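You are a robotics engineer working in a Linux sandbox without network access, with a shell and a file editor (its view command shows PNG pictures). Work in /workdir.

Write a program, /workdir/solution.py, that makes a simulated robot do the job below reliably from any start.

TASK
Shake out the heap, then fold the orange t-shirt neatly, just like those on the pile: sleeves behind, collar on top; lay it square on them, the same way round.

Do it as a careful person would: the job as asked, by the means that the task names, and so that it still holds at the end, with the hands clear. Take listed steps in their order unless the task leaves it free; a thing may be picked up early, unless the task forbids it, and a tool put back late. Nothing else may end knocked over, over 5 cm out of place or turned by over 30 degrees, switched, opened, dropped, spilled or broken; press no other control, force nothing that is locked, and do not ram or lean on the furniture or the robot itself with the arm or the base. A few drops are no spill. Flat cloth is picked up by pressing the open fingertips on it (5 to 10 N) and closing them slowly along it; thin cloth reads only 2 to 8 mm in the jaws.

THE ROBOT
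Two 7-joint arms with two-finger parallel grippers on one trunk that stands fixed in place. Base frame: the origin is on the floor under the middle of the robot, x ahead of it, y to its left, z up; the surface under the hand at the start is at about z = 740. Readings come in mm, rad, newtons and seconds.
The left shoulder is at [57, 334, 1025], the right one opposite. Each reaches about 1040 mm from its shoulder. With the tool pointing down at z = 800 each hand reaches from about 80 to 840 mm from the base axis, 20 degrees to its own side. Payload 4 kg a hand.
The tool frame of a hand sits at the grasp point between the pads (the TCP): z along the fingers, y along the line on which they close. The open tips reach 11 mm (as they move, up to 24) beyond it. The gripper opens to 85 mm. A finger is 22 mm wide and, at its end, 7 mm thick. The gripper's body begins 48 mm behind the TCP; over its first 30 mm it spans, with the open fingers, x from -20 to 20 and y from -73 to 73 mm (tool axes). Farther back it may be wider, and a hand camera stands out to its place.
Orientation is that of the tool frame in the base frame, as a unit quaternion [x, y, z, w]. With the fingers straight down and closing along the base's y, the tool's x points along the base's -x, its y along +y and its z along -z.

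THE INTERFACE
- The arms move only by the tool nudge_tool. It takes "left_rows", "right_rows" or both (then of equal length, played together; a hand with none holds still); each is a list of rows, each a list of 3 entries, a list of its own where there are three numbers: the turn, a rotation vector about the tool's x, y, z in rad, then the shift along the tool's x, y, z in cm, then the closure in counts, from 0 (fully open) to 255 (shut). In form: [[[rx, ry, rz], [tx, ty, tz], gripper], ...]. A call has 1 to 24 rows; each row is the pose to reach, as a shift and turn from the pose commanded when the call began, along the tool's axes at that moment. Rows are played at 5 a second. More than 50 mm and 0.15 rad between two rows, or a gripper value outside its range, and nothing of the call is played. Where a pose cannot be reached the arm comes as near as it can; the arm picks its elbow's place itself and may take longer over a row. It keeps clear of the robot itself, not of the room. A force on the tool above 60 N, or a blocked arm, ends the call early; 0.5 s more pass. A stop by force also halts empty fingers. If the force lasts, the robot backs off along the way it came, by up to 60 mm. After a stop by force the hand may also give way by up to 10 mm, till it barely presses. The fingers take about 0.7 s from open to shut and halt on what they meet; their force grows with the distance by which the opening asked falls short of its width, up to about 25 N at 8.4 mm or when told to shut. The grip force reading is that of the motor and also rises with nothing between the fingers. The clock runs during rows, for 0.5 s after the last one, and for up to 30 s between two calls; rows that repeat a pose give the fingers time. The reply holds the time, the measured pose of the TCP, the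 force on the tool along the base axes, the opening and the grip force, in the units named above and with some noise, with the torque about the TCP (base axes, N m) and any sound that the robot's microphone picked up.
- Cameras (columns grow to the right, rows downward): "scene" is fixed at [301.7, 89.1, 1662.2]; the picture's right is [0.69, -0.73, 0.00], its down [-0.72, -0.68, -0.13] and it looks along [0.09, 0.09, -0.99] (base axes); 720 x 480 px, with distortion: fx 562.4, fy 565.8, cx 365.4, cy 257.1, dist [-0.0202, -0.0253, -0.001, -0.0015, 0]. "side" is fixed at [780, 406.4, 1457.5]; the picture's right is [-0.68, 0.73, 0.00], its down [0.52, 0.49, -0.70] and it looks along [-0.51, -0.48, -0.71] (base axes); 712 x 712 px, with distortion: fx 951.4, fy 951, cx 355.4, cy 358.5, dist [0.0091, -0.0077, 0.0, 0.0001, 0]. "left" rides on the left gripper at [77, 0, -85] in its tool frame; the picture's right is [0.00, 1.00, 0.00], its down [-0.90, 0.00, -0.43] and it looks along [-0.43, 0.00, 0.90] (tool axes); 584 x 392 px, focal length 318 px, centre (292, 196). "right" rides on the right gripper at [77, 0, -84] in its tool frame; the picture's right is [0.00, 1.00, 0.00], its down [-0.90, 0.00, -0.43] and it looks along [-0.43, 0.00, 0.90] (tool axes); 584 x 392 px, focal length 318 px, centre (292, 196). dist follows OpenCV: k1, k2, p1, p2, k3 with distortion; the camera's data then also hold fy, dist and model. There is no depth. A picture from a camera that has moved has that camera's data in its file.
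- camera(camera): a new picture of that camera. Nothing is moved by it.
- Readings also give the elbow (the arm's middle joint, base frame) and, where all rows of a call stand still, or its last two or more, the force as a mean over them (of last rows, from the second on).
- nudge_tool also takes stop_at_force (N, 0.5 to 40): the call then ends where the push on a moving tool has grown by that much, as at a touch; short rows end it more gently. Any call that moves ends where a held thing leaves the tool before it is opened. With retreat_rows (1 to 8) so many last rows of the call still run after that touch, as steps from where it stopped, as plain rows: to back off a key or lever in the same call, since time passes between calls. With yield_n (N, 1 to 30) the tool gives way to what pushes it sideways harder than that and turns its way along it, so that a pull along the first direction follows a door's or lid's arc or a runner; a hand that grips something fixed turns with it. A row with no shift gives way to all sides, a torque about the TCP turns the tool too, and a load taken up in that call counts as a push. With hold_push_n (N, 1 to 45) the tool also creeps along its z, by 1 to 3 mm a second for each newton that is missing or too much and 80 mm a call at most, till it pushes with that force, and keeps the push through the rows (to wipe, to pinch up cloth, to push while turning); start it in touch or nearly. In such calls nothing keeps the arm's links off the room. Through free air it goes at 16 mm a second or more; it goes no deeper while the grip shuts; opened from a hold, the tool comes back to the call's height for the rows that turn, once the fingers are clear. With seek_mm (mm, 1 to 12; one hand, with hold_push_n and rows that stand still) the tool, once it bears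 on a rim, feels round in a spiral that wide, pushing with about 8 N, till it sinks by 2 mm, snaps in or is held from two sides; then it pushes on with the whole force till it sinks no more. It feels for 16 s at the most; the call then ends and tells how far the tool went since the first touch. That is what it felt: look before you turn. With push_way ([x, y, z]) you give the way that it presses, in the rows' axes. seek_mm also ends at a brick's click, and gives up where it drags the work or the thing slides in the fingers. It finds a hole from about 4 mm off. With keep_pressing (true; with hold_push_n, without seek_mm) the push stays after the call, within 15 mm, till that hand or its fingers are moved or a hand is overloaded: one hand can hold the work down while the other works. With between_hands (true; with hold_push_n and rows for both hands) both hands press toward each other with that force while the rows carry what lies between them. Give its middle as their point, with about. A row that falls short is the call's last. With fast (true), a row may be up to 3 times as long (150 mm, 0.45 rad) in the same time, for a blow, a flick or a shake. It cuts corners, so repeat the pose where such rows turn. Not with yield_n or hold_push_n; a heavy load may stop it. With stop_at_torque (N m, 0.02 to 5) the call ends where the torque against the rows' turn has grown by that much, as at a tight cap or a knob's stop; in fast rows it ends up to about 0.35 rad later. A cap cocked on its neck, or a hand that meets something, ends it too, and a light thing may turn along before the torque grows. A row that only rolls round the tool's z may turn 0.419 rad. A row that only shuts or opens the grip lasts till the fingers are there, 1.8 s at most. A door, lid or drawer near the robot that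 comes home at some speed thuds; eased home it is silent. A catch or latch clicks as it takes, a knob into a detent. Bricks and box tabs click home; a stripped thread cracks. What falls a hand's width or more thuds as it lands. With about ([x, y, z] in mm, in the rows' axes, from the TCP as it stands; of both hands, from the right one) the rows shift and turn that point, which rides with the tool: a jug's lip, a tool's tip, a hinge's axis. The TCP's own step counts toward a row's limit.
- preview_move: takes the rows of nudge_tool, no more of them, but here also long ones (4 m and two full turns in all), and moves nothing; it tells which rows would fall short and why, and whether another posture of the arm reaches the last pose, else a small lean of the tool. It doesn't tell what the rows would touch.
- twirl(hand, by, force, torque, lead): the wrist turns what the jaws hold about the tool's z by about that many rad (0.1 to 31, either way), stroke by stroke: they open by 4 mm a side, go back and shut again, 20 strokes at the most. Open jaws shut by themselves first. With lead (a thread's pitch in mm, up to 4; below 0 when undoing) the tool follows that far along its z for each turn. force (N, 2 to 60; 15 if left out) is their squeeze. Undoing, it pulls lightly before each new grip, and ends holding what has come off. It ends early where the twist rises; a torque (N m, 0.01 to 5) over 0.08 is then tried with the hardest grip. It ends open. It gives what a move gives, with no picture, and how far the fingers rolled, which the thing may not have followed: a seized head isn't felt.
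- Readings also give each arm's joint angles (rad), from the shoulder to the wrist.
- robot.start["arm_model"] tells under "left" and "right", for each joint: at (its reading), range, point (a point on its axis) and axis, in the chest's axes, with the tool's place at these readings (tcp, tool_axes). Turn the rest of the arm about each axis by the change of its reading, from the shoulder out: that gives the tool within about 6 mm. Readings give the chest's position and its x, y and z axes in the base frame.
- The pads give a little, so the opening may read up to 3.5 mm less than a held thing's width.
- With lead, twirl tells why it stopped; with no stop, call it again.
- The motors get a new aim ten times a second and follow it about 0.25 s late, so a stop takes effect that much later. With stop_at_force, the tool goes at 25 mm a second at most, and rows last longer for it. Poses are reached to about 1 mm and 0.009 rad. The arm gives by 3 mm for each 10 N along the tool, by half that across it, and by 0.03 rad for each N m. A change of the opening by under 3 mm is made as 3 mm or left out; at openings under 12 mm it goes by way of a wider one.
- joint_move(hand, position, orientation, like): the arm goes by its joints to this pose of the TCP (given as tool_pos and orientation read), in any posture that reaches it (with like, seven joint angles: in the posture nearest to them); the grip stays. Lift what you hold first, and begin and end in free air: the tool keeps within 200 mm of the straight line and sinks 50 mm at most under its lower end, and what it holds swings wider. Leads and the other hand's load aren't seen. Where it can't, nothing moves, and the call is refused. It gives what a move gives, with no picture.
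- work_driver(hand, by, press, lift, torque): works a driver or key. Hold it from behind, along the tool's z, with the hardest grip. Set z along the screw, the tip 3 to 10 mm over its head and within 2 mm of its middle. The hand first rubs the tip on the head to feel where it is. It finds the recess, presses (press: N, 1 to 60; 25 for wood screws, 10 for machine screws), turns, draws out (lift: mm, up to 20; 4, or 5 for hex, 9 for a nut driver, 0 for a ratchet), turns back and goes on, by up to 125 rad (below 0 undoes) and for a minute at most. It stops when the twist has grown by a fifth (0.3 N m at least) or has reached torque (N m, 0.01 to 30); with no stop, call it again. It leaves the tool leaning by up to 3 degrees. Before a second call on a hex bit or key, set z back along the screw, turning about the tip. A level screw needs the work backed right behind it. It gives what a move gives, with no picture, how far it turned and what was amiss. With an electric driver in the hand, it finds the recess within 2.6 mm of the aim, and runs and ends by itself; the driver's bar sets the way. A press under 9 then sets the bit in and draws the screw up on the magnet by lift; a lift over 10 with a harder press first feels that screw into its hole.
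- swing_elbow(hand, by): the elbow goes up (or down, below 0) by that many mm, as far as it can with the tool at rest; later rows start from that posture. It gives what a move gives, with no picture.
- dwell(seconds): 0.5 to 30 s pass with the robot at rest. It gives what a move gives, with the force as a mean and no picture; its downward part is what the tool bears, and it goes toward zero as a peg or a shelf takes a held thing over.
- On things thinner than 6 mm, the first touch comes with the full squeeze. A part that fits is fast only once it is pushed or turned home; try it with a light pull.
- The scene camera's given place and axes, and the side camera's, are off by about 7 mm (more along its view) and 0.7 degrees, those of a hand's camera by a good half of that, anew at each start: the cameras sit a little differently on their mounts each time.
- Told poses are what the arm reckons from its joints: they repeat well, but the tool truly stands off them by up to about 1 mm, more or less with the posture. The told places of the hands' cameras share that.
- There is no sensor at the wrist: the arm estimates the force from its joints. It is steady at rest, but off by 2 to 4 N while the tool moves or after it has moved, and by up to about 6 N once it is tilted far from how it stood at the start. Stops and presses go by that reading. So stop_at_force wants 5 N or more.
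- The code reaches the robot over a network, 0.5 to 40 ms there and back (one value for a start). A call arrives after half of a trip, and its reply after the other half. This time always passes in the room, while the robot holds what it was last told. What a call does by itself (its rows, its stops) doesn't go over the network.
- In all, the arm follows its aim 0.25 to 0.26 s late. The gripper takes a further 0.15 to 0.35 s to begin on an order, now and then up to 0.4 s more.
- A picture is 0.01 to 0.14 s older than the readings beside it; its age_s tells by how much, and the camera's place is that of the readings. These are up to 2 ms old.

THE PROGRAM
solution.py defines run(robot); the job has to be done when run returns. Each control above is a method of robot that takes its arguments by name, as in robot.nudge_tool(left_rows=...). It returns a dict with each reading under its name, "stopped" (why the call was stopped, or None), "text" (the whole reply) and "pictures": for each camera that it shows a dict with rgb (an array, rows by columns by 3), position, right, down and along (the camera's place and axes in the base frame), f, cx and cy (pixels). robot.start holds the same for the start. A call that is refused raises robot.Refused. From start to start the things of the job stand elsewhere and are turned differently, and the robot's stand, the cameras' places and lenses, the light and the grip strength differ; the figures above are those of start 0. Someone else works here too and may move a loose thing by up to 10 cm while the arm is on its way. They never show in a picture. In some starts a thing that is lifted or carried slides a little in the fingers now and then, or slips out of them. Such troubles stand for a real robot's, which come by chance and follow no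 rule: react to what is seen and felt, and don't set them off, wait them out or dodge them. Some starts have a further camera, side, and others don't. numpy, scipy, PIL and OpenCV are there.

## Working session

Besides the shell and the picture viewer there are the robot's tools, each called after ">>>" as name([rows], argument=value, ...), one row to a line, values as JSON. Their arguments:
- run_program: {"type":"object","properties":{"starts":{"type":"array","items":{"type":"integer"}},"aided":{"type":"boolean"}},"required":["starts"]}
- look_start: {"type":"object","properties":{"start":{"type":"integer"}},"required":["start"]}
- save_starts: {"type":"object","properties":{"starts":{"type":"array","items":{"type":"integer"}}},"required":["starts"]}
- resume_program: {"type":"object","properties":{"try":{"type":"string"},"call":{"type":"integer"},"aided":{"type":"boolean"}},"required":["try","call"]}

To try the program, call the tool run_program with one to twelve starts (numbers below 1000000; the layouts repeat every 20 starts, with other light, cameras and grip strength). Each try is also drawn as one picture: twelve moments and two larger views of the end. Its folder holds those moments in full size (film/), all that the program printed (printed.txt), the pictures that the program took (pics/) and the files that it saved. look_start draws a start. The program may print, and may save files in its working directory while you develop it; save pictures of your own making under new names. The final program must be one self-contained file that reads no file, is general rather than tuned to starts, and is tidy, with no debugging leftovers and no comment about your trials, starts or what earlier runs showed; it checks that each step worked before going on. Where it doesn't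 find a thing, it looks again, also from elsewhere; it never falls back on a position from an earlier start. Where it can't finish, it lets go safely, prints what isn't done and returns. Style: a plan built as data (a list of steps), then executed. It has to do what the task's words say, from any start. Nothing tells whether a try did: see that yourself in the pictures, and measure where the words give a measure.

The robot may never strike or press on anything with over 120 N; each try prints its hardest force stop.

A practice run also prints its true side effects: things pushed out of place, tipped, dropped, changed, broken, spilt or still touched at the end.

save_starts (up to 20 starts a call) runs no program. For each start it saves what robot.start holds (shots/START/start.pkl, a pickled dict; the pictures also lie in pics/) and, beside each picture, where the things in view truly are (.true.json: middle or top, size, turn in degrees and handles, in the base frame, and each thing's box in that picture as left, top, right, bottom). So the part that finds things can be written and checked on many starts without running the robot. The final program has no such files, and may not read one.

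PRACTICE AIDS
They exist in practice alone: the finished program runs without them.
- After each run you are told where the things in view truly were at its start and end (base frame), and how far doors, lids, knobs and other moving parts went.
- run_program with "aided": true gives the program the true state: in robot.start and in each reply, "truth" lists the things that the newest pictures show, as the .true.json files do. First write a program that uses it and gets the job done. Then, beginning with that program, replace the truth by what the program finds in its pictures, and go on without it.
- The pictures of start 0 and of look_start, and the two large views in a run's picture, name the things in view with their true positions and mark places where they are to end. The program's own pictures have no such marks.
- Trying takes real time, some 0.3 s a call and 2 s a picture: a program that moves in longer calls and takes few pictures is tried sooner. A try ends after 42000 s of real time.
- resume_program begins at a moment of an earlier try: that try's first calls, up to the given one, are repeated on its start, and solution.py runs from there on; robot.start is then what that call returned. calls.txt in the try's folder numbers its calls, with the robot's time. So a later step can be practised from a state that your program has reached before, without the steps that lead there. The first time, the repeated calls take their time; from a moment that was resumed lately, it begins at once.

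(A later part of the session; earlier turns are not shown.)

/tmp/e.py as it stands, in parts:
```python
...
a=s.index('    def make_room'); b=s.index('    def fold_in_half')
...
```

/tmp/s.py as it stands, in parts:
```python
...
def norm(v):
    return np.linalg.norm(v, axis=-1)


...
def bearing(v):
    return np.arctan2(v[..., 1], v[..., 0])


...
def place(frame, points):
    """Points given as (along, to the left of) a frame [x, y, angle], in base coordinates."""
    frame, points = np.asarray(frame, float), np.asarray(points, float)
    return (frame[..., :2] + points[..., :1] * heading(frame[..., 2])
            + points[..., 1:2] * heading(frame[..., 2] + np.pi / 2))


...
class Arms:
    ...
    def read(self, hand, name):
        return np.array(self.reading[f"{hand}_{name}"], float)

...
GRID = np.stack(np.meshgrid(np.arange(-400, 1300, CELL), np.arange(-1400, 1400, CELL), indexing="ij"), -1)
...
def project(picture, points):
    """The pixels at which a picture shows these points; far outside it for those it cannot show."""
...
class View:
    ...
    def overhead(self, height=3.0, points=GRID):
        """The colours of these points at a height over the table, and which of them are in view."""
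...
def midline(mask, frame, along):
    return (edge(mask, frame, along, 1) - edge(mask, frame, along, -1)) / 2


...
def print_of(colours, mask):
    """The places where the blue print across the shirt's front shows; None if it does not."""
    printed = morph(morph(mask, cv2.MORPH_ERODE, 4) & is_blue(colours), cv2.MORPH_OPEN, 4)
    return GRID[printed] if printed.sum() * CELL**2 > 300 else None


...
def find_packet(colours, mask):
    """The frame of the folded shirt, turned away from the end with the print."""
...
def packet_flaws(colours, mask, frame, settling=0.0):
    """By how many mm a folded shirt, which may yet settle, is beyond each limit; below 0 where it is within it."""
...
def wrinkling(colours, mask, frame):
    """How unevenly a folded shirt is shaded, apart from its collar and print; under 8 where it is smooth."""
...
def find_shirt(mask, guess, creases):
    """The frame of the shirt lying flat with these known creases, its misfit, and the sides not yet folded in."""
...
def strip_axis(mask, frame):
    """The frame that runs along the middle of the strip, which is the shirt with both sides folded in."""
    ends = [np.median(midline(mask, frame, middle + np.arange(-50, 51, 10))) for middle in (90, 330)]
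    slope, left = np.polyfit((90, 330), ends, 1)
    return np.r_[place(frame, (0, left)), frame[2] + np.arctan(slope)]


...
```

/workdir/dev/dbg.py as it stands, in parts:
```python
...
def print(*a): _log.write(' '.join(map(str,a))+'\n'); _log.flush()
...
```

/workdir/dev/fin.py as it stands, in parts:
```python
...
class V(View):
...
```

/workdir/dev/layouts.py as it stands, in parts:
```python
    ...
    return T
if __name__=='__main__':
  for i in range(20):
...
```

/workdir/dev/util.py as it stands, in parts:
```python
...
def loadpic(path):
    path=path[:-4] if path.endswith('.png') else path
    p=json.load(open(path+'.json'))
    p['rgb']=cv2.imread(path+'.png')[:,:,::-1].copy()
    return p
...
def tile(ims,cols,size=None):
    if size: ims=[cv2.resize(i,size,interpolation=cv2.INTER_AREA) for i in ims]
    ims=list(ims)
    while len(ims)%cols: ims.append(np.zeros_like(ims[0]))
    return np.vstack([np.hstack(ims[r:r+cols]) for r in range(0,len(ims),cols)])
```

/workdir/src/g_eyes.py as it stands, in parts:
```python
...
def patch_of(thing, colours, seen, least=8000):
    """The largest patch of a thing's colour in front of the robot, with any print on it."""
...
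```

```bash
cd /workdir && cat src/d_plan.py src/e_do.py src/g_eyes.py; cat runs/062_start295/printed.txt
```

```text
# ---------------------------------------------------------------- planning
# A track is what one hand's fingertips have to do: rows of
# [x, y, height over the table, bearing of the pinched ridge, opening, grounded, tilt].
# The tilt leans the fingers across the ridge, toward its left. Where a row is grounded,
# any further lean has to leave both fingertips on the table. A track that pinches
# begins with two rows: the open fingers set down, and the same fingers shut.
# As an edge is turned over, the tilt goes to LANDING_TILT and any twist is mirrored;
# the lean along the ridge had best stay as it is, or one end of the edge goes slack.
# The last row of a track is where the fingers go once they have let go.

WRIST_TO_TIP = WRIST + 24
EASY_SPAN = 680.0
THING_HEIGHT = 85.0
LANDING_TILT = -0.35
NO_WAY = 100.0


def lean_needed(hand, track, way):
    """The least lean toward a bearing that brings the wrist within easy reach."""
    offset, rise = track[..., :2] - SHOULDER[hand][:2], TABLE + track[..., 2] - SHOULDER[hand][2]
    ahead = np.maximum((offset * heading(way)).sum(-1), 1.0)
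    excess = (norm(offset)**2 + rise**2 + WRIST_TO_TIP**2 - EASY_SPAN**2) / (2 * WRIST_TO_TIP)
    lean = np.arcsin(np.clip(excess / np.hypot(ahead, rise), -1, 1)) + np.arctan2(rise, ahead)
    return np.clip(np.maximum(lean, (track[..., 2] - 220) / 450), -1, np.where(track[..., 2] < 120, 1.12, 1.5))


def way_to_reach(hand, points):
    """The bearing toward which a hand best leans: away from its shoulder, and round the other arm's foot."""
    across = np.clip((-SIDE[hand] * points[..., 1] - 100) / 200, 0, 1)
    return bearing(points - SHOULDER[hand][:2]) - SIDE[hand] * across * np.clip((370 - points[..., 0]) / 480, 0, 0.5)


def follow(hand, track, twist, slant, upright):
    """The poses for a track: the hand twisted off the ridge, slanted toward its camera, perhaps upright aloft."""
    turned_over = (1 - track[..., 5]) * track[..., 6] / LANDING_TILT
    yaw = track[..., 3] + twist - turned_over * wrap(2 * twist)
    way = np.where(track[..., 5] > 0, yaw, way_to_reach(hand, track[..., :2]))
    tilt = (track[..., 6] * np.maximum(1 - upright, track[..., 5]))[..., None] * heading(track[..., 3] + ACROSS)
    lean = tilt + np.asarray(slant)[..., None] * heading(yaw)
    lean += np.maximum(lean_needed(hand, track, way) - (lean * heading(way)).sum(-1), 0)[..., None] * heading(way)
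    height = TABLE + track[..., 2] + 10 * np.sin(norm(lean)) + track[..., 4] / 2 * np.abs(track[..., 6] * np.cos(twist))
    return np.stack(np.broadcast_arrays(track[..., 0], track[..., 1], height, yaw,
                                        lean[..., 0], lean[..., 1], track[..., 4]), -1)


STYLES = np.array([(twist, slant, upright, swivel) for twist in np.arange(-12, 12) * np.pi / 12
                   for slant in (0, -0.3, 0.3, 0.5) for upright in (0, 1) for swivel in (0.45, 0.0, 0.9)])


def styles_for(hand, track, fussiness, chart):
    """The ways for one hand to follow a track, the best first: their costs, styles and arm balls."""
    turns_over = track[-2, 6] != 0
    styles = STYLES if turns_over else STYLES[STYLES[:, 2] == 0]
    twist, slant, upright, swivel = styles.T[..., None]
    poses = follow(hand, track, twist, slant, upright)
    joints, elbows, spare = posture(hand, poses, swivel)
    balls = arm_balls(hand, tcp_of(poses), tool_axes(poses), elbows)
    worst = strain(joints, spare).max(-1)
    swing = np.abs(np.diff(joints[..., 4:], axis=1)).max((1, 2))
    lean, pitch = norm(poses[..., 4:6]), (poses[..., 4:6] * heading(poses[..., 3])).sum(-1)
    wringing = 6 * (pitch[:, -2] - pitch[:, 1])**2 + 30 * np.sin(twist[:, 0])**4 + 1.5 * lean[:, -2]**6
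    low = balls[..., 2] - BALL_RADII - TABLE
    crowding = np.minimum(BALL_RADII - sample(chart.to_things, balls), THING_HEIGHT - low).max((1, 2))
    fingertips = place(poses[:, :1, [0, 1, 3]], lattice([-11, 11], [-1, 1]) * [1, track[0, 4] / 2 + 7])
    finger_room = sample(chart.to_things, fingertips).min(-1) if track[0, 2] < 20 else np.inf
    cost = (fussiness * np.sin(twist[:, 0])**2 + 0.3 * np.abs(slant[:, 0]) + 0.8 * upright[:, 0]
            + 0.2 * np.abs(swivel[:, 0] - 0.45) + 2 * worst**2 + 0.1 * np.abs(joints[..., 6]).max(-1)
            + (lean * track[:, 5]).max(-1)**4 + wringing * turns_over
            + (np.maximum(crowding, 0) / 25)**2 + np.maximum(12 - finger_room, 0) / 8
            + NO_WAY * ((worst > 1) | (swing > 2) | (low[..., 2:].min((1, 2)) < 0) | (finger_room < 0)))
    best = np.argsort(cost)[:(cost < NO_WAY).sum()]
    return cost[best], styles[best], balls[best]


def nearness_cost(balls, other_balls):
    gaps = arm_gap(balls, other_balls).min(-1)
    return (np.maximum(50 - gaps, 0) / 30)**2 + NO_WAY * (gaps < 10)


def share_out(tracks, fussiness, chart, orders=(HANDS, HANDS[::-1])):
    """Gives two tracks to the hands. Returns the cost and, by hand, its track and style."""
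    best = NO_WAY, None
    for order in orders:
        given = dict(zip(order, tracks))
        if any((norm(track[:, :2] - SHOULDER[hand][:2]) > 1060).any() for hand, track in given.items()):
            continue
        (left_costs, left_styles, left_balls), (right_costs, right_styles, right_balls) = (
            styles_for(hand, given[hand], fussiness, chart) for hand in HANDS)
        sums = left_costs[:, None] + right_costs
        ranking = np.argsort(sums, axis=None)[:2400]
        for first in range(0, len(ranking), 60):
            i, j = np.unravel_index(ranking[first:first + 60], sums.shape)
            if sums[i[0], j[0]] > best[0] - 0.1:
                break
            costs = sums[i, j] + nearness_cost(left_balls[i], right_balls[j])
            k = costs.argmin()
            if costs[k] < best[0]:
                best = costs[k], {"left": (given["left"], left_styles[i[k]]),
                                  "right": (given["right"], right_styles[j[k]])}
    return best


def give_to_one(track, fussiness, chart):
    """Gives a track to the hand that follows it best while the other one is parked. Returns the cost and the job."""
    best = NO_WAY, None
    for hand, other in OTHER.items():
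        costs, styles, balls = (part[:40] for part in styles_for(hand, track, fussiness, chart))
        rest = parked(other)
        costs += nearness_cost(balls, arm_balls(other, tcp_of(rest), tool_axes(rest), posture(other, rest, 0.4)[1]))
        if len(costs) and costs.min() < best[0]:
            best = costs.min(), {hand: (track, styles[costs.argmin()])}
    return best


def cost_of(option):
    return option[0]


def cheapest(options, purpose):
    """The option of least cost, without that cost; each begins with its cost and its job."""
    options = [option for option in options if option[1]]
    if not options:
        raise Setback(f"the arms have no way to {purpose}")
    return min(options, key=cost_of)[1:]


# ---------------------------------------------------------------- handling
# A job gives each working hand its track and the style in which it follows it.

HOVER = 110.0
EMPTY = 0.8


def poses_of(job, rows=slice(None)):
    return {hand: follow(hand, track[rows], *style[:3]) for hand, (track, style) in job.items()}


def raised(pose, rise, opening=None):
    return np.r_[pose[:2], pose[2] + rise, pose[3:6], pose[6] if opening is None else opening]


def staging(job, room):
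    """For each hand an easy pose near the one over the start of its track, the arms about this much room apart."""
    shifts, poses, costs, balls = lattice(*[np.arange(-120, 121, 40)] * 2), {}, [], []
    for hand, (track, (*style, swivel)) in job.items():
        poses[hand] = raised(follow(hand, track[0], *style), HOVER + 50) + np.pad(shifts, ((0, 0), (0, 5)))
        joints, elbows, spare = posture(hand, poses[hand], swivel)
        costs.append(2 * strain(joints, spare)**4 + norm(shifts) / 150)
        balls.append(arm_balls(hand, tcp_of(poses[hand]), tool_axes(poses[hand]), elbows))
    cost = costs[0]
    if len(job) == 2:
        cost = np.add.outer(*costs) + (np.maximum(room - arm_gap(balls[0][:, None], balls[1]), 0) / 50)**2
    return {hand: poses[hand][i] for hand, i in zip(job, np.unravel_index(cost.argmin(), cost.shape))}


def approach(arms, job):
    """Brings the hands near the starts of their tracks one by one, and from there over them together."""
    def stage(order, room):
        poses = staging(job, room)
        for hand in order:
            if hand in job:
                arms.travel(hand, poses[hand], swivel=job[hand][1][3])
            else:
                arms.park(hand)

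    order = sorted(HANDS, key=lambda hand: (hand in job, -arms.miss(hand, parked(hand))))
    try:
        stage(order, 140)
    except Setback:
        for hand in order[::-1]:
            arms.park(hand)
        stage(order[::-1], 220)
    arms.move({hand: raised(pose, HOVER) for hand, pose in poses_of(job, 0).items()})


def press(arms, job, deeper=0.0):
    """Sets the open fingertips down on the cloth."""
    starts = poses_of(job, 0)
    trouble = arms.move({hand: [raised(pose, rise) for rise in (30, 14, 3, -deeper)] for hand, pose in starts.items()})
    if trouble or any(arms.miss(hand, pose) > 30 or arms.pose(hand)[2] > pose[2] + 13 for hand, pose in starts.items()):
        raise Setback(f"the fingers did not get down on the cloth: {trouble or 'a hand fell short'}")


def pinch(arms, job):
    """Presses the fingertips on the cloth and closes them slowly along it; a hand that gets little presses harder."""
    for deeper, enough in ((0, 2.3), (2, 1.4), (3.5, EMPTY)):
        press(arms, job, deeper)
        paths = {}
        for hand, (opened, shut) in poses_of(job, slice(2)).items():
            parts = np.r_[np.linspace(0, 1 - 13 / opened[6], 4)[1:], 1].repeat(3)
            paths[hand] = raised(opened, -deeper) + parts[:, None] * (shut - opened)
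        if arms.move(paths) or any(arms.read(hand, "width") > 13 for hand in job):
            arms.move({hand: [raised(path[-1], 3 + deeper)] * 3 for hand, path in paths.items()})
        if any(arms.read(hand, "width") > 20 for hand in job):
            raise Setback("the fingers did not shut")
        job = {hand: work for hand, work in job.items() if arms.read(hand, "width") < enough}
        if not job:
            return
        arms.move({hand: [raised(paths[hand][-1], 20)] + [raised(pose, 30)] * 4
                   for hand, pose in poses_of(job, 0).items()})
    raise Setback("the fingers took no cloth")


def carry(arms, job, rows=slice(2, -1)):
    trouble = arms.move(poses_of(job, rows))
    if trouble:
        raise Setback(f"the cloth did not come along: {trouble}")


def stretch(arms, job, row, width):
    """Draws the hands apart at a row till the cloth is taut, or to a width, and widens the tracks to match."""
    tracks = [track for track, _ in job.values()]
    across = tracks[0][row, :2] - tracks[1][row, :2]
    outward = [np.r_[side * unit(across) / 2, np.zeros(5)] for side in (1, -1)]
    gains = np.arange(0, max(width - norm(across), 1), 5.0)[:, None]
    arms.move({hand: follow(hand, track[row] + gains * way, *style[:3])
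               for (hand, (track, style)), way in zip(job.items(), outward)}, stop_at_force=4.5)
    gain = norm(arms.pose("left")[:2] - arms.pose("right")[:2]) - norm(across) - 16
    for track, way in zip(tracks, outward):
        track[row:] += gain * way


def shake(arms, job, row, way):
    """Flaps what the hands hold to and fro along a bearing."""
    swing, dip = np.r_[45 * heading(way), np.zeros(5)], np.r_[0, 0, 25, np.zeros(4)]
    trouble = arms.move({hand: [pose + swing, pose + swing, pose - swing - dip, pose - swing - dip] * 2 + [pose] * 2
                         for hand, pose in poses_of(job, row).items()}, fast=True)
    if trouble:
        raise Setback(f"the shaking went wrong: {trouble}")


def put_down(arms, job):
    """After a mishap, lowers what is still held: back along the tracks if it has not come far, else onward."""
    hand, poses = next(iter(poses_of(job).items()))
    row = 1 + norm(poses[1:-1, :3] - arms.pose(hand)[:3]).argmin()
    if any(arms.read(hand, "width") > EMPTY for hand in job):
        arms.move(poses_of(job, slice(row, 0, -1) if row <= 4 else slice(row, -1)), stop_at_force=20)


def let_go(arms, ends):
    """Opens the fingers a little, draws them off to these poses, opens them wide backward and lifts them."""
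    paths = {}
    for hand, end in ends.items():
        pose = arms.pose(hand, end[3])
        sinking, wide = end[6] / 2 * abs(arms.axes(hand)[2, 1]), max(end[6], 58)
        back = np.r_[unit(pose[:2] - end[:2]) * (wide - end[6]) / 2, np.zeros(5)]
        paths[hand] = ([raised(pose, sinking + rise, end[6]) for rise in (1, 2, 3, 3)] + [end]
                       + [raised(end + back, rise, wide) for rise in (6, 10, 12, 14, HOVER)])
    if arms.move(paths):
        for hand, path in paths.items():
            arms.move({hand: path[-1]})


def withdraw(arms):
    """Opens and lifts any hand that is shut or low, wherever it is."""
    ends = {hand: raised(pose, 40, max(pose[6], 40)) for hand in HANDS
            if (pose := arms.pose(hand))[6] < 20 or pose[2] < TABLE + 100}
    if ends:
        let_go(arms, ends)


# ----------------------------------------------------------------- looking

Sight = namedtuple("Sight", "colours mask")
COLOUR_OF = {"shirt": is_orange, "pile": is_teal}
SEARCH_PLACES = [np.array(spot, float) for spot in ((550, -200), (550, 200), (450, -700), (450, 700))]


def nearest_hand(target):
    return min(HANDS, key=lambda hand: norm(target - SHOULDER[hand][:2]))


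def patch_of(thing, colours, seen, least=8000):
    """The largest patch of a thing's colour in front of the robot, with any print on it."""
    mask = largest(morph(COLOUR_OF[thing](colours) & seen & (GRID[..., 0] > 0), cv2.MORPH_OPEN, 4), least)
    if mask is None or thing != "shirt":
        return mask
    hull = convex(mask)
    printed = morph(is_blue(colours) & hull, cv2.MORPH_OPEN, 8)
    return ndimage.binary_fill_holes(mask | (morph(printed, cv2.MORPH_DILATE, 14) & hull))


class Eyes:
    """Finds the shirt and the pile with the cameras, and charts the table on the way."""

    def __init__(self, arms):
        self.arms, self.chart = arms, Chart()
        self.places, self.mounts, self.sights, self.doubted = {}, {}, {}, np.zeros(2)
        self.shirt = np.zeros(GRID.shape[:2], bool)
        self.notice([View(picture, arms, camera) for camera, picture in arms.robot.start["pictures"].items()])

    def notice(self, views):
        """Keeps the places of things that show in these views and have no place yet."""
        for thing in COLOUR_OF.keys() - self.places.keys():
            masks = [mask for view in views if (mask := patch_of(thing, *view.overhead(30))) is not None]
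            if masks:
                self.places[thing] = GRID[max(masks, key=np.sum)].mean(0)

    def picture(self, camera):
        view = View(self.arms.robot.camera(camera=camera)["pictures"][camera], self.arms, camera)
        view.correct(self.mounts.get(camera, np.zeros(2)))
        return view

    def look_at(self, target, distance=620, roll=0.0):
        hand = nearest_hand(target)
        self.arms.park(OTHER[hand])
        self.arms.travel(hand, eye_pose(hand, target, distance, roll), slack=400)
        return self.picture(hand)

    def calibrate(self, thing, height):
        """Finds how the nearest camera is off on its mount: rolled both ways it must show a thing in one place."""
        target, middles, slips = self.places[thing], [], []
        for roll in (-1.1, 1.1):
            view = self.look_at(target, 560, roll)
            colours, seen = view.overhead(height)
            mask = patch_of(thing, colours, seen)
            if mask is None or (morph(mask, cv2.MORPH_DILATE, 2) & ~seen).any():
                return
            middles.append(GRID[mask].mean(0))
            slips.append(view.slips())
        shift = np.linalg.solve(slips[0] - slips[1], middles[1] - middles[0])
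        if norm(shift) < 22:
            self.mounts[nearest_hand(target)] = shift

    def search(self, thing):
        self.places.pop(thing, None)
        for spot in SEARCH_PLACES:
            self.notice([self.look_at(spot), self.picture("scene")])
            if thing in self.places:
                return
        raise Setback(f"the {thing} is nowhere to be seen")

    def find(self, thing, height=3.0, distance=620):
        """A whole view of a thing from above, pieced together from several looks if need be."""
        colours, seen, aside = np.zeros(GRID.shape[:2] + (3,), np.float32), np.zeros(GRID.shape[:2], bool), 0
        for _ in range(5):
            if thing not in self.places:
                self.search(thing)
            if nearest_hand(self.places[thing]) not in self.mounts and not seen.any():
                self.calibrate(thing, height)
            target = self.places.pop(thing)
            view = self.look_at(target + aside, distance)
            new_colours, new_seen = view.overhead(height)
            colours, seen = np.where(new_seen[..., None], new_colours, colours), seen | new_seen
            mask = patch_of(thing, colours, seen)
            if mask is None:
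                continue
            self.places[thing] = GRID[mask].mean(0)
            if thing == "shirt":
                self.shirt = mask
            self.chart.update(view, self.shirt)
            hidden = morph(mask, cv2.MORPH_DILATE, 4) & ~seen
            if hidden.any():
                aside = 0.5 * (GRID[hidden].mean(0) - self.places[thing])
            elif norm(self.places[thing] - target) < 90:
                self.sights[thing] = Sight(colours, mask), height
                return Sight(colours, mask)
        raise Setback(f"no look showed the whole {thing}")

    def check_unmoved(self, hand, reaches):
        """Makes sure that the things near a hand are where they were seen; once doubted, a new look is trusted."""
        view, distance = self.picture(hand), norm(GRID - self.arms.pose(hand)[:2])
        for thing, reach in reaches.items():
            sight, height = self.sights[thing]
            colours, seen = view.overhead(height)
            depth, play, matches = clearance(sight.mask), 14 + height / 4, COLOUR_OF[thing]
            shown = matches(colours) & seen
            joined = ndimage.binary_propagation(shown & sight.mask, mask=shown)
            changed = np.where(shown, joined & (depth < -play), (depth > play) & matches(sight.colours))
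            area = morph(changed & seen & (distance < reach), cv2.MORPH_OPEN, 4).sum() * CELL**2
            if area > 2200 and norm(self.doubted - self.places[thing]) > 10:
                self.doubted = self.places[thing]
                raise Setback(f"the {thing} seems to have been moved")
While about to see that it lies neat and square, and stand back: the shirt is wrinkled
While about to shake out the heap: the shirt did not come open
While about to shake out the heap: the shirt did not come open
While about to lay it again if a part is tucked under: the corners of the hem cannot be had
The orange t-shirt lies folded on the pile.
```

```bash
cd /workdir && cmp solution.py runs/062_start282/solution.py && echo same; cat dev/fin.py; echo ------; cat dev/fin7.py; echo ------; cat dev/fin3.py; echo -----; cat dev/ed.py; ls runs | tail -30
```

```text
same
import sys,glob,cv2,numpy as np; sys.path.insert(0,'/workdir/dev')
from util import tile,loadpic
ns={}; exec(''.join(open(f).read() for f in sorted(glob.glob('/workdir/src/[a-y]_*.py'))),ns); globals().update(ns)
class V(View):
    def __init__(s,p):
        s.picture={k:np.asarray(v) for k,v in p.items()}; s.clear=np.ones(p['rgb'].shape[:2],np.uint8)
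        neutral=np.zeros(p['rgb'].shape[:2],bool); neutral[-60:,:]=p['rgb'][-60:].max(-1)<90
        s.picture['rgb']=white_balanced(p['rgb'],neutral)
ims=[]
for d in sorted(glob.glob(f'/workdir/runs/{sys.argv[1]}_*')):
    fs=sorted(glob.glob(d+'/pics/*.png'),key=lambda f:int(f.split('/')[-1].split('_')[0]))
    last=V(loadpic(fs[-1])); col,seen=last.overhead(PILE_HEIGHT+10); m=patch_of('shirt',col,seen)
    pile=None
    for f in fs[::-1]:
        if 'scene' in f or 'side' in f: continue
        v=V(loadpic(f)); c,s=v.overhead(PILE_HEIGHT-10); t=patch_of('pile',c,s,30000)
        if t is None or norm(v.picture['position']-last.picture['position'])>60: continue
        pile,mis=find_pile(c,t); pc=local(pile,GRID[t]); break
    try:
        fr=find_packet(col,m); cells=local(pile,GRID[m]); own=np.ptp(local(fr,GRID[m]),axis=0)
        print(d[-3:],'off',local(pile,fr).round(),'turn %.1f'%np.degrees(wrap(fr[2]-pile[2])),'size',own.round(),'pile',np.ptp(pc,axis=0).round(),
          'edges top,left,fold,right',np.r_[cells.max(0)-pc.max(0),pc.min(0)-cells.min(0)].round(),'flaws',np.round(list(packet_flaws(col,m,fr).values())),'wr %.1f'%wrinkling(col,m,fr))
    except Exception as e: print(d[-3:],'ERR',e)
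    if pile is None: continue
    g=np.stack(np.meshgrid(np.arange(160,-160,-1.),np.arange(160,-160,-1.),indexing='ij'),-1)
    im=np.clip(last.overhead(PILE_HEIGHT+10,place(pile,g))[0],0,255).astype(np.uint8)[:,:,::-1].copy()
    cv2.rectangle(im,(160-94,160-114),(160+94,160+114),(0,255,0),1); cv2.putText(im,d[-3:],(2,18),0,0.6,(0,0,255),2); ims.append(im)
cv2.imwrite('/workdir/view/a.png',tile(ims,4))
------
exec(open('/workdir/dev/fin.py').read().split('ims=[]')[0])
np.set_printoptions(suppress=True,precision=1,linewidth=200); ims=[]
for d,a,b in (('054_start215','110','121'),('061_start275','111','122'),('057_start255','110','121'),('062_start295','110','121'),('062_start295','614','623')):
    for k,g in ((a,[375,-700,0.45]),(b,[305,-575,0.6])):
        f=sorted(glob.glob(f'/workdir/runs/{d}/pics/*_right.png'),key=lambda f:abs(int(f.split('/')[-1][:3])-int(k)))[0]
        v=V(loadpic(f)); c,s=v.overhead(5); m=patch_of('shirt',c,s); cells=GRID[m]; mid=cells.mean(0); u=np.linalg.svd(cells-mid,full_matrices=False)[2][0]; u*=np.sign(u[0])
        fr=np.r_[mid+u*((cells-mid)@u).min(),bearing(u)]; ax=strip_axis(m,fr)
        print(d,k,fr,midline(m,ax,np.arange(25,390,40.)))
        g=np.stack(np.meshgrid(np.arange(470,-40,-1.),np.arange(150,-150,-1.),indexing='ij'),-1)
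        im=np.clip(v.overhead(5,place(ax,g))[0],0,255).astype(np.uint8)[:,:,::-1].copy(); cv2.putText(im,d[-3:]+' '+k,(2,14),0,0.5,(0,0,255),1); cv2.line(im,(150,0),(150,510),(0,255,0)); ims.append(im)
cv2.imwrite('/workdir/view/a.png',tile(ims[::2]+ims[1::2],5))
------
import sys,glob,cv2,numpy as np,pickle; sys.path.insert(0,'/workdir/dev')
exec(open('/workdir/dev/fin.py').read().split('ims=[]')[0])
n=int(sys.argv[1]); ims=[]; S=int(sys.argv[2])
for d in sys.argv[3:]:
    d=glob.glob(f'/workdir/runs/*{d}')[-1]; row=[]
    fs=[f for f in sorted(glob.glob(d+'/pics/*.png'),key=lambda f:int(f.split('/')[-1].split('_')[0])) if 'scene' not in f and 'side' not in f]
    for f in fs[::-1]:
        p=loadpic(f)
        if p['position'][2]<1100: continue
        v=V(p); c,s=v.overhead(12); m=patch_of('shirt',c,s)
        if m is None: continue
        mid=GRID[m].mean(0)
        if norm(project(v.picture,np.r_[mid,750])-[292,196])>75: continue
        R=max(np.ptp(GRID[m],axis=0))/2+20
        g=np.stack(np.meshgrid(np.linspace(R,-R,S),np.linspace(R,-R,S),indexing='ij'),-1)
        im=np.clip(v.overhead(12,mid+g)[0],0,255).astype(np.uint8)[:,:,::-1].copy(); cv2.putText(im,d[-3:]+' '+f.split('/')[-1][:5],(2,14),0,0.45,(0,0,255),1); row.insert(0,im)
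        if len(row)==n: break
    ims+=row
cv2.imwrite('/workdir/view/a.png',tile(ims,min(n,1600//S)))
-----
def sub(f,a,b):
    f=f if '/' in f else [p for p in __import__('glob').glob('/workdir/src/'+f+'_*.py')][0]
    s=open(f).read(); assert s.count(a)==1,(f,s.count(a),a); open(f,'w').write(s.replace(a,b))
057_start255
057_start257
057_start258
058_start255
059_start257
060_start255
061_start261
061_start262
061_start265
061_start266
061_start268
061_start269
061_start270
061_start274
061_start275
061_start277
061_start278
061_start279
062_start280
062_start282
062_start283
062_start284
062_start285
062_start287
062_start291
062_start292
062_start293
062_start295
062_start296
062_start297
```

```bash
cd /workdir && sed -n 100,150p runs/062_start295/calls.txt | cut -c1-200; ls runs/062_start295; cat dev/lab.py | head -80; cat dev/mkl.sh
```

```text
100 247.5 s nudge_tool
101 247.5 s camera
102 247.7 s camera
103 249.4 s nudge_tool
104 252.4 s nudge_tool
105 257.6 s nudge_tool
106 260.7 s nudge_tool
107 263.6 s nudge_tool
108 265.8 s nudge_tool
109 265.8 s camera
110 267.9 s nudge_tool
111 267.9 s camera
112 271.9 s nudge_tool
113 272.8 s nudge_tool
114 274.3 s nudge_tool
115 279.7 s nudge_tool
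116 283.4 s nudge_tool
117 286.2 s nudge_tool
118 286.2 s camera
119 288.4 s nudge_tool
120 288.4 s camera
121 290.6 s nudge_tool
122 290.6 s camera
123 294.4 s nudge_tool
124 295.4 s nudge_tool
125 295.4 s camera
126 297.2 s nudge_tool
127 300.8 s nudge_tool
128 304.4 s nudge_tool
129 308.1 s nudge_tool
130 309.7 s nudge_tool
131 309.7 s camera
132 311.9 s nudge_tool
133 312.8 s nudge_tool
134 318.1 s nudge_tool
135 322.8 s nudge_tool
136 325.3 s nudge_tool
137 325.3 s camera
138 327.2 s nudge_tool
139 327.2 s camera
140 330.3 s nudge_tool
141 331.2 s nudge_tool
142 331.2 s camera
143 333.0 s nudge_tool
144 337.3 s nudge_tool
145 338.8 s nudge_tool
146 340.2 s nudge_tool
147 344.7 s nudge_tool
148 349.8 s nudge_tool
149 353.5 s nudge_tool
150 358.4 s nudge_tool
calls.txt
film
film.png
pics
printed.txt
solution.py

import os,glob,re
def restore(robot,run,tag,i=0):
    F=Folder.__new__(Folder); F.arms=A=Arms(robot)
    for h in HANDS:
        w=float(A.read(h,'width')); A.opening[h]=0.0 if w<14 else min(w,OPEN)
    E=F.eyes=Eyes.__new__(Eyes); E.arms=A; F.chart=E.chart=Chart(); E.chart.update=lambda *a:None
    F.chart.room,F.chart.to_things,F.pile,F.chart.to_edge=pickle.load(open(f'/workdir/runs/{run}/state.pkl','rb'))
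    vs=pickle.load(open(f'/workdir/runs/{run}/views2.pkl','rb')); E.mounts={}
    for v in vs:
        if v['camera'] in HANDS: v['off']=tool_axes(v['tip']).T@(v['picture']['position']-tcp_of(v['tip']))
    for h in HANDS:
        w=[v for v in vs if v['camera']==h]; d=tool_axes(w[-1]['tip'])@(w[-1]['off']-w[0]['off']); E.mounts[h]=np.array([d@w[-1]['picture']['right'],d@w[-1]['picture']['down']])
    dd=[v for v in vs if v['tag']==tag and v['look'] and v['look']!='see_pile'][i]
    v=View.__new__(View); v.__dict__.update(dd); v.picture['rgb']=cv2.imdecode(v.picture['rgb'],-1); v.clear=cv2.imdecode(v.clear,-1)
    col,seen=v.overhead(5); sight=Sight(col,patch_of('shirt',col,seen)); F.frame,F.pile=v.frame,v.pile
    E.places={'pile':F.pile[:2],'shirt':GRID[sight.mask].mean(0)}; E.shirt=sight.mask; E.sights={}; E.check_unmoved=lambda *a:None
    F.places={}; F.open_sides=[]; F.creases=[]; F.doubled=False; F.leeway=-2; F.last_held=np.zeros((1,2)); _F[:]=[F]
    return F,sight
_shots=[]
def shot(arms,cam,tag='',at=None,half=170):
    p=arms.robot.camera(camera=cam)['pictures'][cam]; im=p['rgb']
    if at is not None:
        p={k:np.asarray(v) for k,v in p.items()}; c=project(p,np.array(at,float)); r=half*p['f']/((at-p['position'])@p['along'])
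        im=cv2.warpAffine(im,np.array([[150/r,0,150-c[0]*150/r],[0,150/r,150-c[1]*150/r]]),(300,300),flags=cv2.INTER_CUBIC)
    im=np.ascontiguousarray(im[...,::-1]); cv2.putText(im,tag,(5,20),0,0.6,(0,0,255),2)
    cv2.imwrite(f'shot{len(_shots):02d}.png',im); _shots.append(im); show(arms,tag)
def watch_pose(eye,target):
    d=np.array(target,float)-eye; way=bearing(d); lean=np.arctan2(norm(d[:2]),-d[2])+CAMERA_TILT
    pose=np.r_[eye,way,lean*heading(way),OPEN]; pose[:3]+=tool_axes(pose)@(UP*tip_length(OPEN)-CAMERA_ON_TOOL); return pose
def steps(F,*idx):
    for i in idx: PLAN[i].act(F,PLAN[i].look(F))
def start_no(robot):
    c=np.array(robot.start['chest position']); 
    return None
_judge=lambda *a,**k: None
def hshot(A,t):
    for h in HANDS: shot(A,h,h[0]+' '+t,A.pose(h)[:3],95)
#!/bin/sh
cd /workdir; cat src/[a-y]_*.py dev/dbg.py dev/lab.py dev/z2.py dev/$1.py > solution.py; python -c "import ast;ast.parse(open('solution.py').read())"
```

```bash
cd /workdir && cat > dev/fin8.py <<'EOF'
exec(open('/workdir/dev/fin.py').read().split('ims=[]')[0])
import pickle
from multiprocessing import Pool
np.set_printoptions(suppress=True,precision=1,linewidth=200)
def crop(v,fr,a,b,h,tag):
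    g=np.stack(np.meshgrid(np.arange(a,b,-1.5),np.arange(135,-135,-1.5),indexing='ij'),-1)
    im=np.clip(v.overhead(h,place(fr,g))[0],0,255).astype(np.uint8)[:,:,::-1].copy(); cv2.putText(im,tag,(2,12),0,0.42,(0,0,255),1); return im
def one(d):
    fs=[f for f in sorted(glob.glob(d+'/pics/*.png'),key=lambda f:int(f.split('/')[-1].split('_')[0])) if 'scene' not in f and 'side' not in f]
    out=[]; strips=[]
    for f in fs:
        p=loadpic(f)
        if p['position'][2]<1100: continue
        v=V(p); c,s=v.overhead(8); m=patch_of('shirt',c,s)
        if m is None: continue
        cells=GRID[m]; mid=cells.mean(0)
        if norm(project(v.picture,np.r_[mid,750])-[292,196])>75: continue
        U=np.linalg.svd(cells-mid,full_matrices=False)[2]; L,W=np.ptp((cells-mid)@U.T,axis=0)
        if L>390 and W<225 and print_of(c,m) is None:
            best=None
            for u in (U[0],-U[0]):
                g=np.r_[mid+u*((cells-mid)@u).min(),bearing(u)]; fr,mis,_=find_shirt(m,g,[])
                if best is None or mis<best[1]: best=g,mis
            strips.append((f,v,m,strip_axis(m,best[0])))
        elif strips and L<300 and print_of(c,m) is not None:
            f0,v0,m0,ax=strips[-1]; moved=norm(place(ax,(215,0))-place(strips[0][3],(215,0))); strips=[]
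            c,s=v.overhead(12); m=patch_of('shirt',c,s); fr=find_packet(c,m)
            al=np.arange(20,381,10.); ml=midline(m0,ax,al); bow=-np.polyfit((al-200)/180,ml,2)[0]
            wr=wrinkling(c,m,fr); fl=list(packet_flaws(c,m,fr).values())
            tag=d[-12:-9]+'/'+d[-3:]+' '+f0.split('/')[-1][:3]
            out.append((tag,bow,moved,wr,fl[3],np.vstack([crop(v0,ax,460,-20,5,tag+' b%.0f'%bow),crop(v,fr,135,-135,12,'wr %.1f'%wr)])))
        else: strips=[]
    return out
if __name__=='__main__':
    ds=[d for k in sys.argv[1:] for d in sorted(glob.glob(f'/workdir/runs/{k}_*'))]
    res=[r for o in Pool(4).map(one,ds) for r in o]; res.sort(key=lambda r:-r[3])
    for r in res: print(r[0],'bow %5.1f moved %4.0f wr %4.1f jut %3.0f'%r[1:5])
    pickle.dump(res,open('/workdir/dev/bows.pkl','wb'))
    cv2.imwrite('/workdir/view/a.png',tile([r[5] for r in res[:16]],8))
EOF
nproc; time timeout 550 python dev/fin8.py 054 057 061 062
```

```text
2
061/265 127 bow   5.0 moved  125 wr 11.7 jut  -9
062/295 623 bow  -5.8 moved  162 wr  9.9 jut  -8
057/257 127 bow  -1.9 moved   96 wr  9.2 jut -11
062/285 118 bow   4.9 moved  123 wr  9.0 jut -10
061/261 121 bow   0.6 moved   80 wr  8.5 jut -14
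054/218 128 bow  -1.5 moved  162 wr  8.3 jut  -7
062/292 120 bow  -0.7 moved    0 wr  8.2 jut -13
061/277 128 bow   0.9 moved  111 wr  8.1 jut  -8
062/295 121 bow  14.7 moved  158 wr  7.8 jut  -7
062/297 131 bow  -3.5 moved  101 wr  7.8 jut  -9
061/265 421 bow   3.5 moved  127 wr  7.6 jut -10
057/244 294 bow   2.0 moved    2 wr  7.5 jut -12
061/266 133 bow  -2.2 moved   65 wr  7.5 jut -11
054/219 125 bow  -0.9 moved  206 wr  7.3 jut -11
057/258 117 bow   4.9 moved  106 wr  7.3 jut -12
057/255 121 bow  -6.3 moved  164 wr  7.2 jut -12
054/218 383 bow  -3.0 moved  157 wr  7.1 jut -12
057/253 117 bow   1.8 moved   51 wr  6.8 jut -10
054/205 130 bow   2.6 moved   70 wr  6.7 jut  -9
061/274 132 bow  -1.5 moved   25 wr  6.7 jut -13
061/278 127 bow  -5.9 moved  118 wr  6.5 jut -13
054/200 120 bow  -0.6 moved  101 wr  6.4 jut -14
062/284 113 bow   2.6 moved    0 wr  6.1 jut -13
054/207 123 bow  -2.3 moved  100 wr  6.0 jut -11
061/275 132 bow   4.8 moved  151 wr  5.9 jut -11
062/293 107 bow  -1.5 moved    1 wr  5.9 jut -11
054/212 123 bow  -1.3 moved    0 wr  5.8 jut  -9
057/247 123 bow   1.8 moved  136 wr  5.7 jut -10
054/201 171 bow   0.1 moved    1 wr  5.3 jut  -5
054/215 121 bow   8.3 moved  168 wr  5.3 jut -12
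062/280 127 bow  -1.5 moved  105 wr  5.2 jut -13
062/282 144 bow  -1.8 moved  176 wr  5.2 jut -13
057/242 142 bow  -6.6 moved  171 wr  5.2 jut -12
054/217 127 bow   0.3 moved   72 wr  5.2 jut -10
057/240 116 bow   2.6 moved    7 wr  5.1 jut -11
062/291 263 bow   0.8 moved   11 wr  5.1 jut   0
062/291 542 bow   4.6 moved    1 wr  4.8 jut  -8
062/287 120 bow   1.2 moved   79 wr  4.8 jut -13
057/252 125 bow   1.4 moved    1 wr  4.7 jut -13
061/270 123 bow   0.8 moved   60 wr  4.6 jut -13
054/203 124 bow   3.1 moved  133 wr  4.6 jut -13
062/296 133 bow   0.6 moved  148 wr  4.6 jut -12
061/279 127 bow   2.6 moved  184 wr  4.4 jut -10
057/244 110 bow   2.4 moved    1 wr  4.4 jut -12
057/243 145 bow   1.4 moved  131 wr  4.3 jut -13
061/262 128 bow  -1.3 moved  181 wr  4.0 jut -12
054/208 119 bow   2.8 moved   63 wr  3.9 jut -12
057/241 123 bow  -1.5 moved  147 wr  3.8 jut -13
061/269 124 bow  -6.2 moved   29 wr  3.6 jut -11
062/283 136 bow   3.3 moved  176 wr  3.5 jut -13
057/251 121 bow   0.6 moved    0 wr  3.4 jut -11
061/268 120 bow   3.3 moved   36 wr  3.3 jut -12
054/202 123 bow  -0.2 moved  210 wr  3.3 jut -11
real	3m1.222s
user	5m28.676s
sys	0m17.864s
```

```bash
cd /workdir && cat src/b_arms.py; sed -n 1,200p src/c_see.py | grep -n "def \|class "
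```

```text
# ------------------------------------------------------------------ motion

class Setback(Exception):
    """A step did not go as it should, and may be tried again."""


class Untidy(Setback):
    """The shirt does not lie as it should by now, and has to be laid flat again."""


def parked(hand):
    return np.array([380, 430 * SIDE[hand], 1080, 0, 0.3, 0, OPEN])


class Arms:
    """Moves the two hands and keeps their last readings."""

    def __init__(self, robot):
        self.robot, self.reading = robot, robot.start
        self.opening = dict.fromkeys(HANDS, OPEN)

    def read(self, hand, name):
        return np.array(self.reading[f"{hand}_{name}"], float)

    def axes(self, hand):
        return Rotation.from_quat(self.read(hand, "orientation")).as_matrix()

    def balls(self, hand):
        return arm_balls(hand, self.read(hand, "tool_pos"), self.axes(hand), self.read(hand, "elbow"))

    def pose(self, hand, near_yaw=0.0):
        axes, opening = self.axes(hand), self.opening[hand]
        lean = unit(axes[:2, 2]) * np.arccos(np.clip(-axes[2, 2], -1, 1))
        upright = Rotation.from_rotvec([-lean[1], lean[0], 0]).apply(axes[:, 0])
        tip = self.read(hand, "tool_pos") + axes[:, 2] * tip_length(opening)
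        return np.r_[tip, near_yaw + wrap(bearing(upright) - near_yaw), lean, opening]

    def rows(self, hand, poses):
        tcp, axes = self.read(hand, "tool_pos"), self.axes(hand)
        turns = Rotation.from_matrix(axes.T @ tool_axes(poses)).as_rotvec()
        shifts = (tcp_of(poses) - tcp) @ axes / 10
        closures = np.round(255 * (1 - poses[:, 6] / OPEN))
        return [[a.tolist(), b.tolist(), int(c)] for a, b, c in zip(turns, shifts, closures)]

    def move(self, paths, fast=False, **stops):
        """Takes each hand through its poses, the hands in step. Tells why it stopped, if it did."""
        paths = {hand: np.atleast_2d(path) for hand, path in paths.items()}
        paths = {hand: np.vstack([self.pose(hand, path[0, 3]), path]) for hand, path in paths.items()}
        counts = 1
        for path in paths.values():
            steps = np.diff(path, axis=0)
            turning = np.hypot(np.abs(steps[:, 3]) + 0.3 * norm(steps[:, 4:6]), norm(steps[:, 4:6]))
            needed = np.maximum(norm(np.diff(tcp_of(path), axis=0)) / 44, turning / 0.13) / (3 if fast else 1)
            counts = np.maximum(counts, np.ceil(needed).astype(int))
        marks = np.concatenate([leg + np.arange(1, n + 1) / n for leg, n in enumerate(counts)])
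        for first in range(0, len(marks), 24):
            poses = {hand: np.stack([np.interp(marks[first:first + 24], np.arange(len(path)), column)
                                     for column in path.T], -1) for hand, path in paths.items()}
            try:
                self.reading = self.robot.nudge_tool(
                    fast=fast, **stops, **{f"{hand}_rows": self.rows(hand, part) for hand, part in poses.items()})
            except self.robot.Refused as refusal:
                return f"refused: {refusal}"
            self.opening.update({hand: part[-1, 6] for hand, part in poses.items()})
            if self.reading["stopped"]:
                return self.reading["stopped"]
            if any(self.miss(hand, part[-1]) > 90 for hand, part in poses.items()):
                return "a hand fell short"
        return None

    def miss(self, hand, pose):
        """How far a hand is from a pose, a turn of 0.01 rad counting as 1 mm."""
        off = Rotation.from_matrix(self.axes(hand).T @ tool_axes(pose)).magnitude()
        return norm(self.read(hand, "tool_pos") - tcp_of(pose)) + 100 * off

    def way_is_clear(self, hand, pose):
        """Whether the straight way to a pose keeps off the other arm."""
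        poses = np.linspace(self.pose(hand, pose[3]), pose, 16)
        elbows = posture(hand, poses, 0.4)[1]
        elbows += np.linspace(self.read(hand, "elbow") - elbows[0], 0, len(poses))
        gaps = arm_gap(arm_balls(hand, tcp_of(poses), tool_axes(poses), elbows), self.balls(OTHER[hand]))
        return gaps.min() > min(gaps[0], gaps[-1], 30) - 8

    def go_straight(self, hand, pose, swivel):
        roll = posture(hand, pose, swivel)[0][6] - self.read(hand, "joint angles")[6]
        if abs(roll) < 2.0 and self.way_is_clear(hand, pose):
            self.move({hand: [pose, pose]}, fast=True)

    def go_by_joints(self, hand, pose, swivel):
        with suppress(self.robot.Refused):
            self.reading = self.robot.joint_move(
                hand=hand, position=tcp_of(pose).tolist(), like=posture(hand, pose, swivel)[0].tolist(),
                orientation=Rotation.from_matrix(tool_axes(pose)).as_quat().tolist())

    def travel(self, hand, pose, swivel=0.4, slack=60):
        """Takes an empty hand through free air to a pose, if it can with its elbow within slack of its place."""
        joints, elbow, _ = posture(hand, pose, swivel)

        def usable():
            return self.miss(hand, pose) < 25 and np.abs(self.read(hand, "joint angles")[[0, 2]]).sum() < 3.8

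        def there():
            return (usable() and self.miss(hand, pose) < 8 and norm(self.read(hand, "elbow") - elbow) < slack
                    and np.abs(self.read(hand, "joint angles") - joints).max() < slack / 40)

        for enough, go, goal in ((there, self.go_straight, pose), (there, self.go_by_joints, pose),
                                 (usable, self.go_straight, parked(hand)), (usable, self.go_by_joints, parked(hand)),
                                 (usable, self.go_by_joints, pose), (usable, self.go_straight, pose)):
            if enough():
                break
            go(hand, goal, swivel)
        if self.miss(hand, pose) > 25:
            raise Setback(f"the {hand} arm found no way")
        if self.opening[hand] != pose[6]:
            self.move({hand: pose})

    def park(self, hand):
        """Takes a hand out of the way; the other one goes first if it bars the way there."""
        if not self.way_is_clear(hand, parked(hand)) and self.way_is_clear(OTHER[hand], parked(OTHER[hand])):
            self.travel(OTHER[hand], parked(OTHER[hand]), slack=400)
        self.travel(hand, parked(hand), slack=400)
12:def finger_boxes(opening):
21:def project(picture, points):
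36:def white_balanced(rgb, neutral):
47:class View:
50:    def __init__(self, picture, arms, camera):
68:    def slips(self):
73:    def correct(self, shift):
76:    def hide(self, points):
79:    def overhead(self, height=3.0, points=GRID):
88:def is_orange(colours):
95:def is_blue(colours):
100:def is_teal(colours):
105:def disc(radius):
110:def morph(mask, kind, radius):
114:def largest(mask, least=0.0):
121:def convex(mask):
126:def eye_pose(hand, target, height, roll=0.0):
136:def sort_surfaces(colours, seen, known):
152:def clearance(mask):
158:def sample(field, points):
163:class Chart:
166:    def __init__(self):
172:    def update(self, view, shirt):
```

View /workdir/view/a.png

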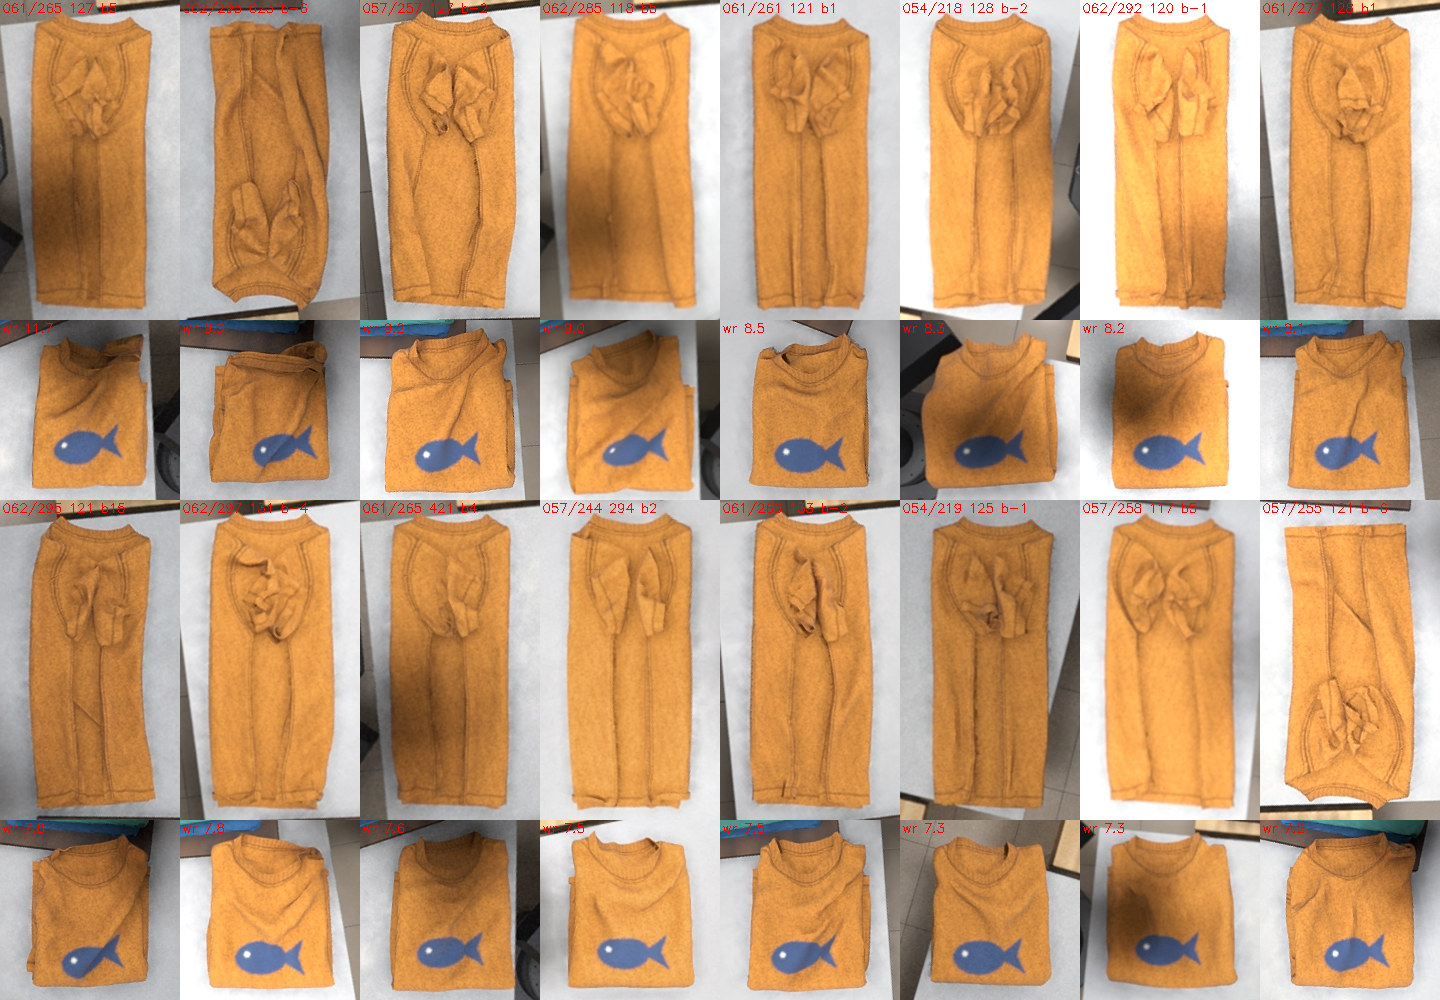

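```bash
cd /workdir && cmp solution.py runs/062_start282/solution.py && echo same; python - <<'EOF'
import pickle,numpy as np
r=pickle.load(open('dev/bows.pkl','rb')); b=np.array([x[1:4] for x in r]); print(len(b),np.corrcoef(abs(b[:,0]),b[:,2])[0,1],np.corrcoef(b[:,1],b[:,2])[0,1])
EOF
```

```text
same
53 0.22660518329029408 0.10878273048367886
```

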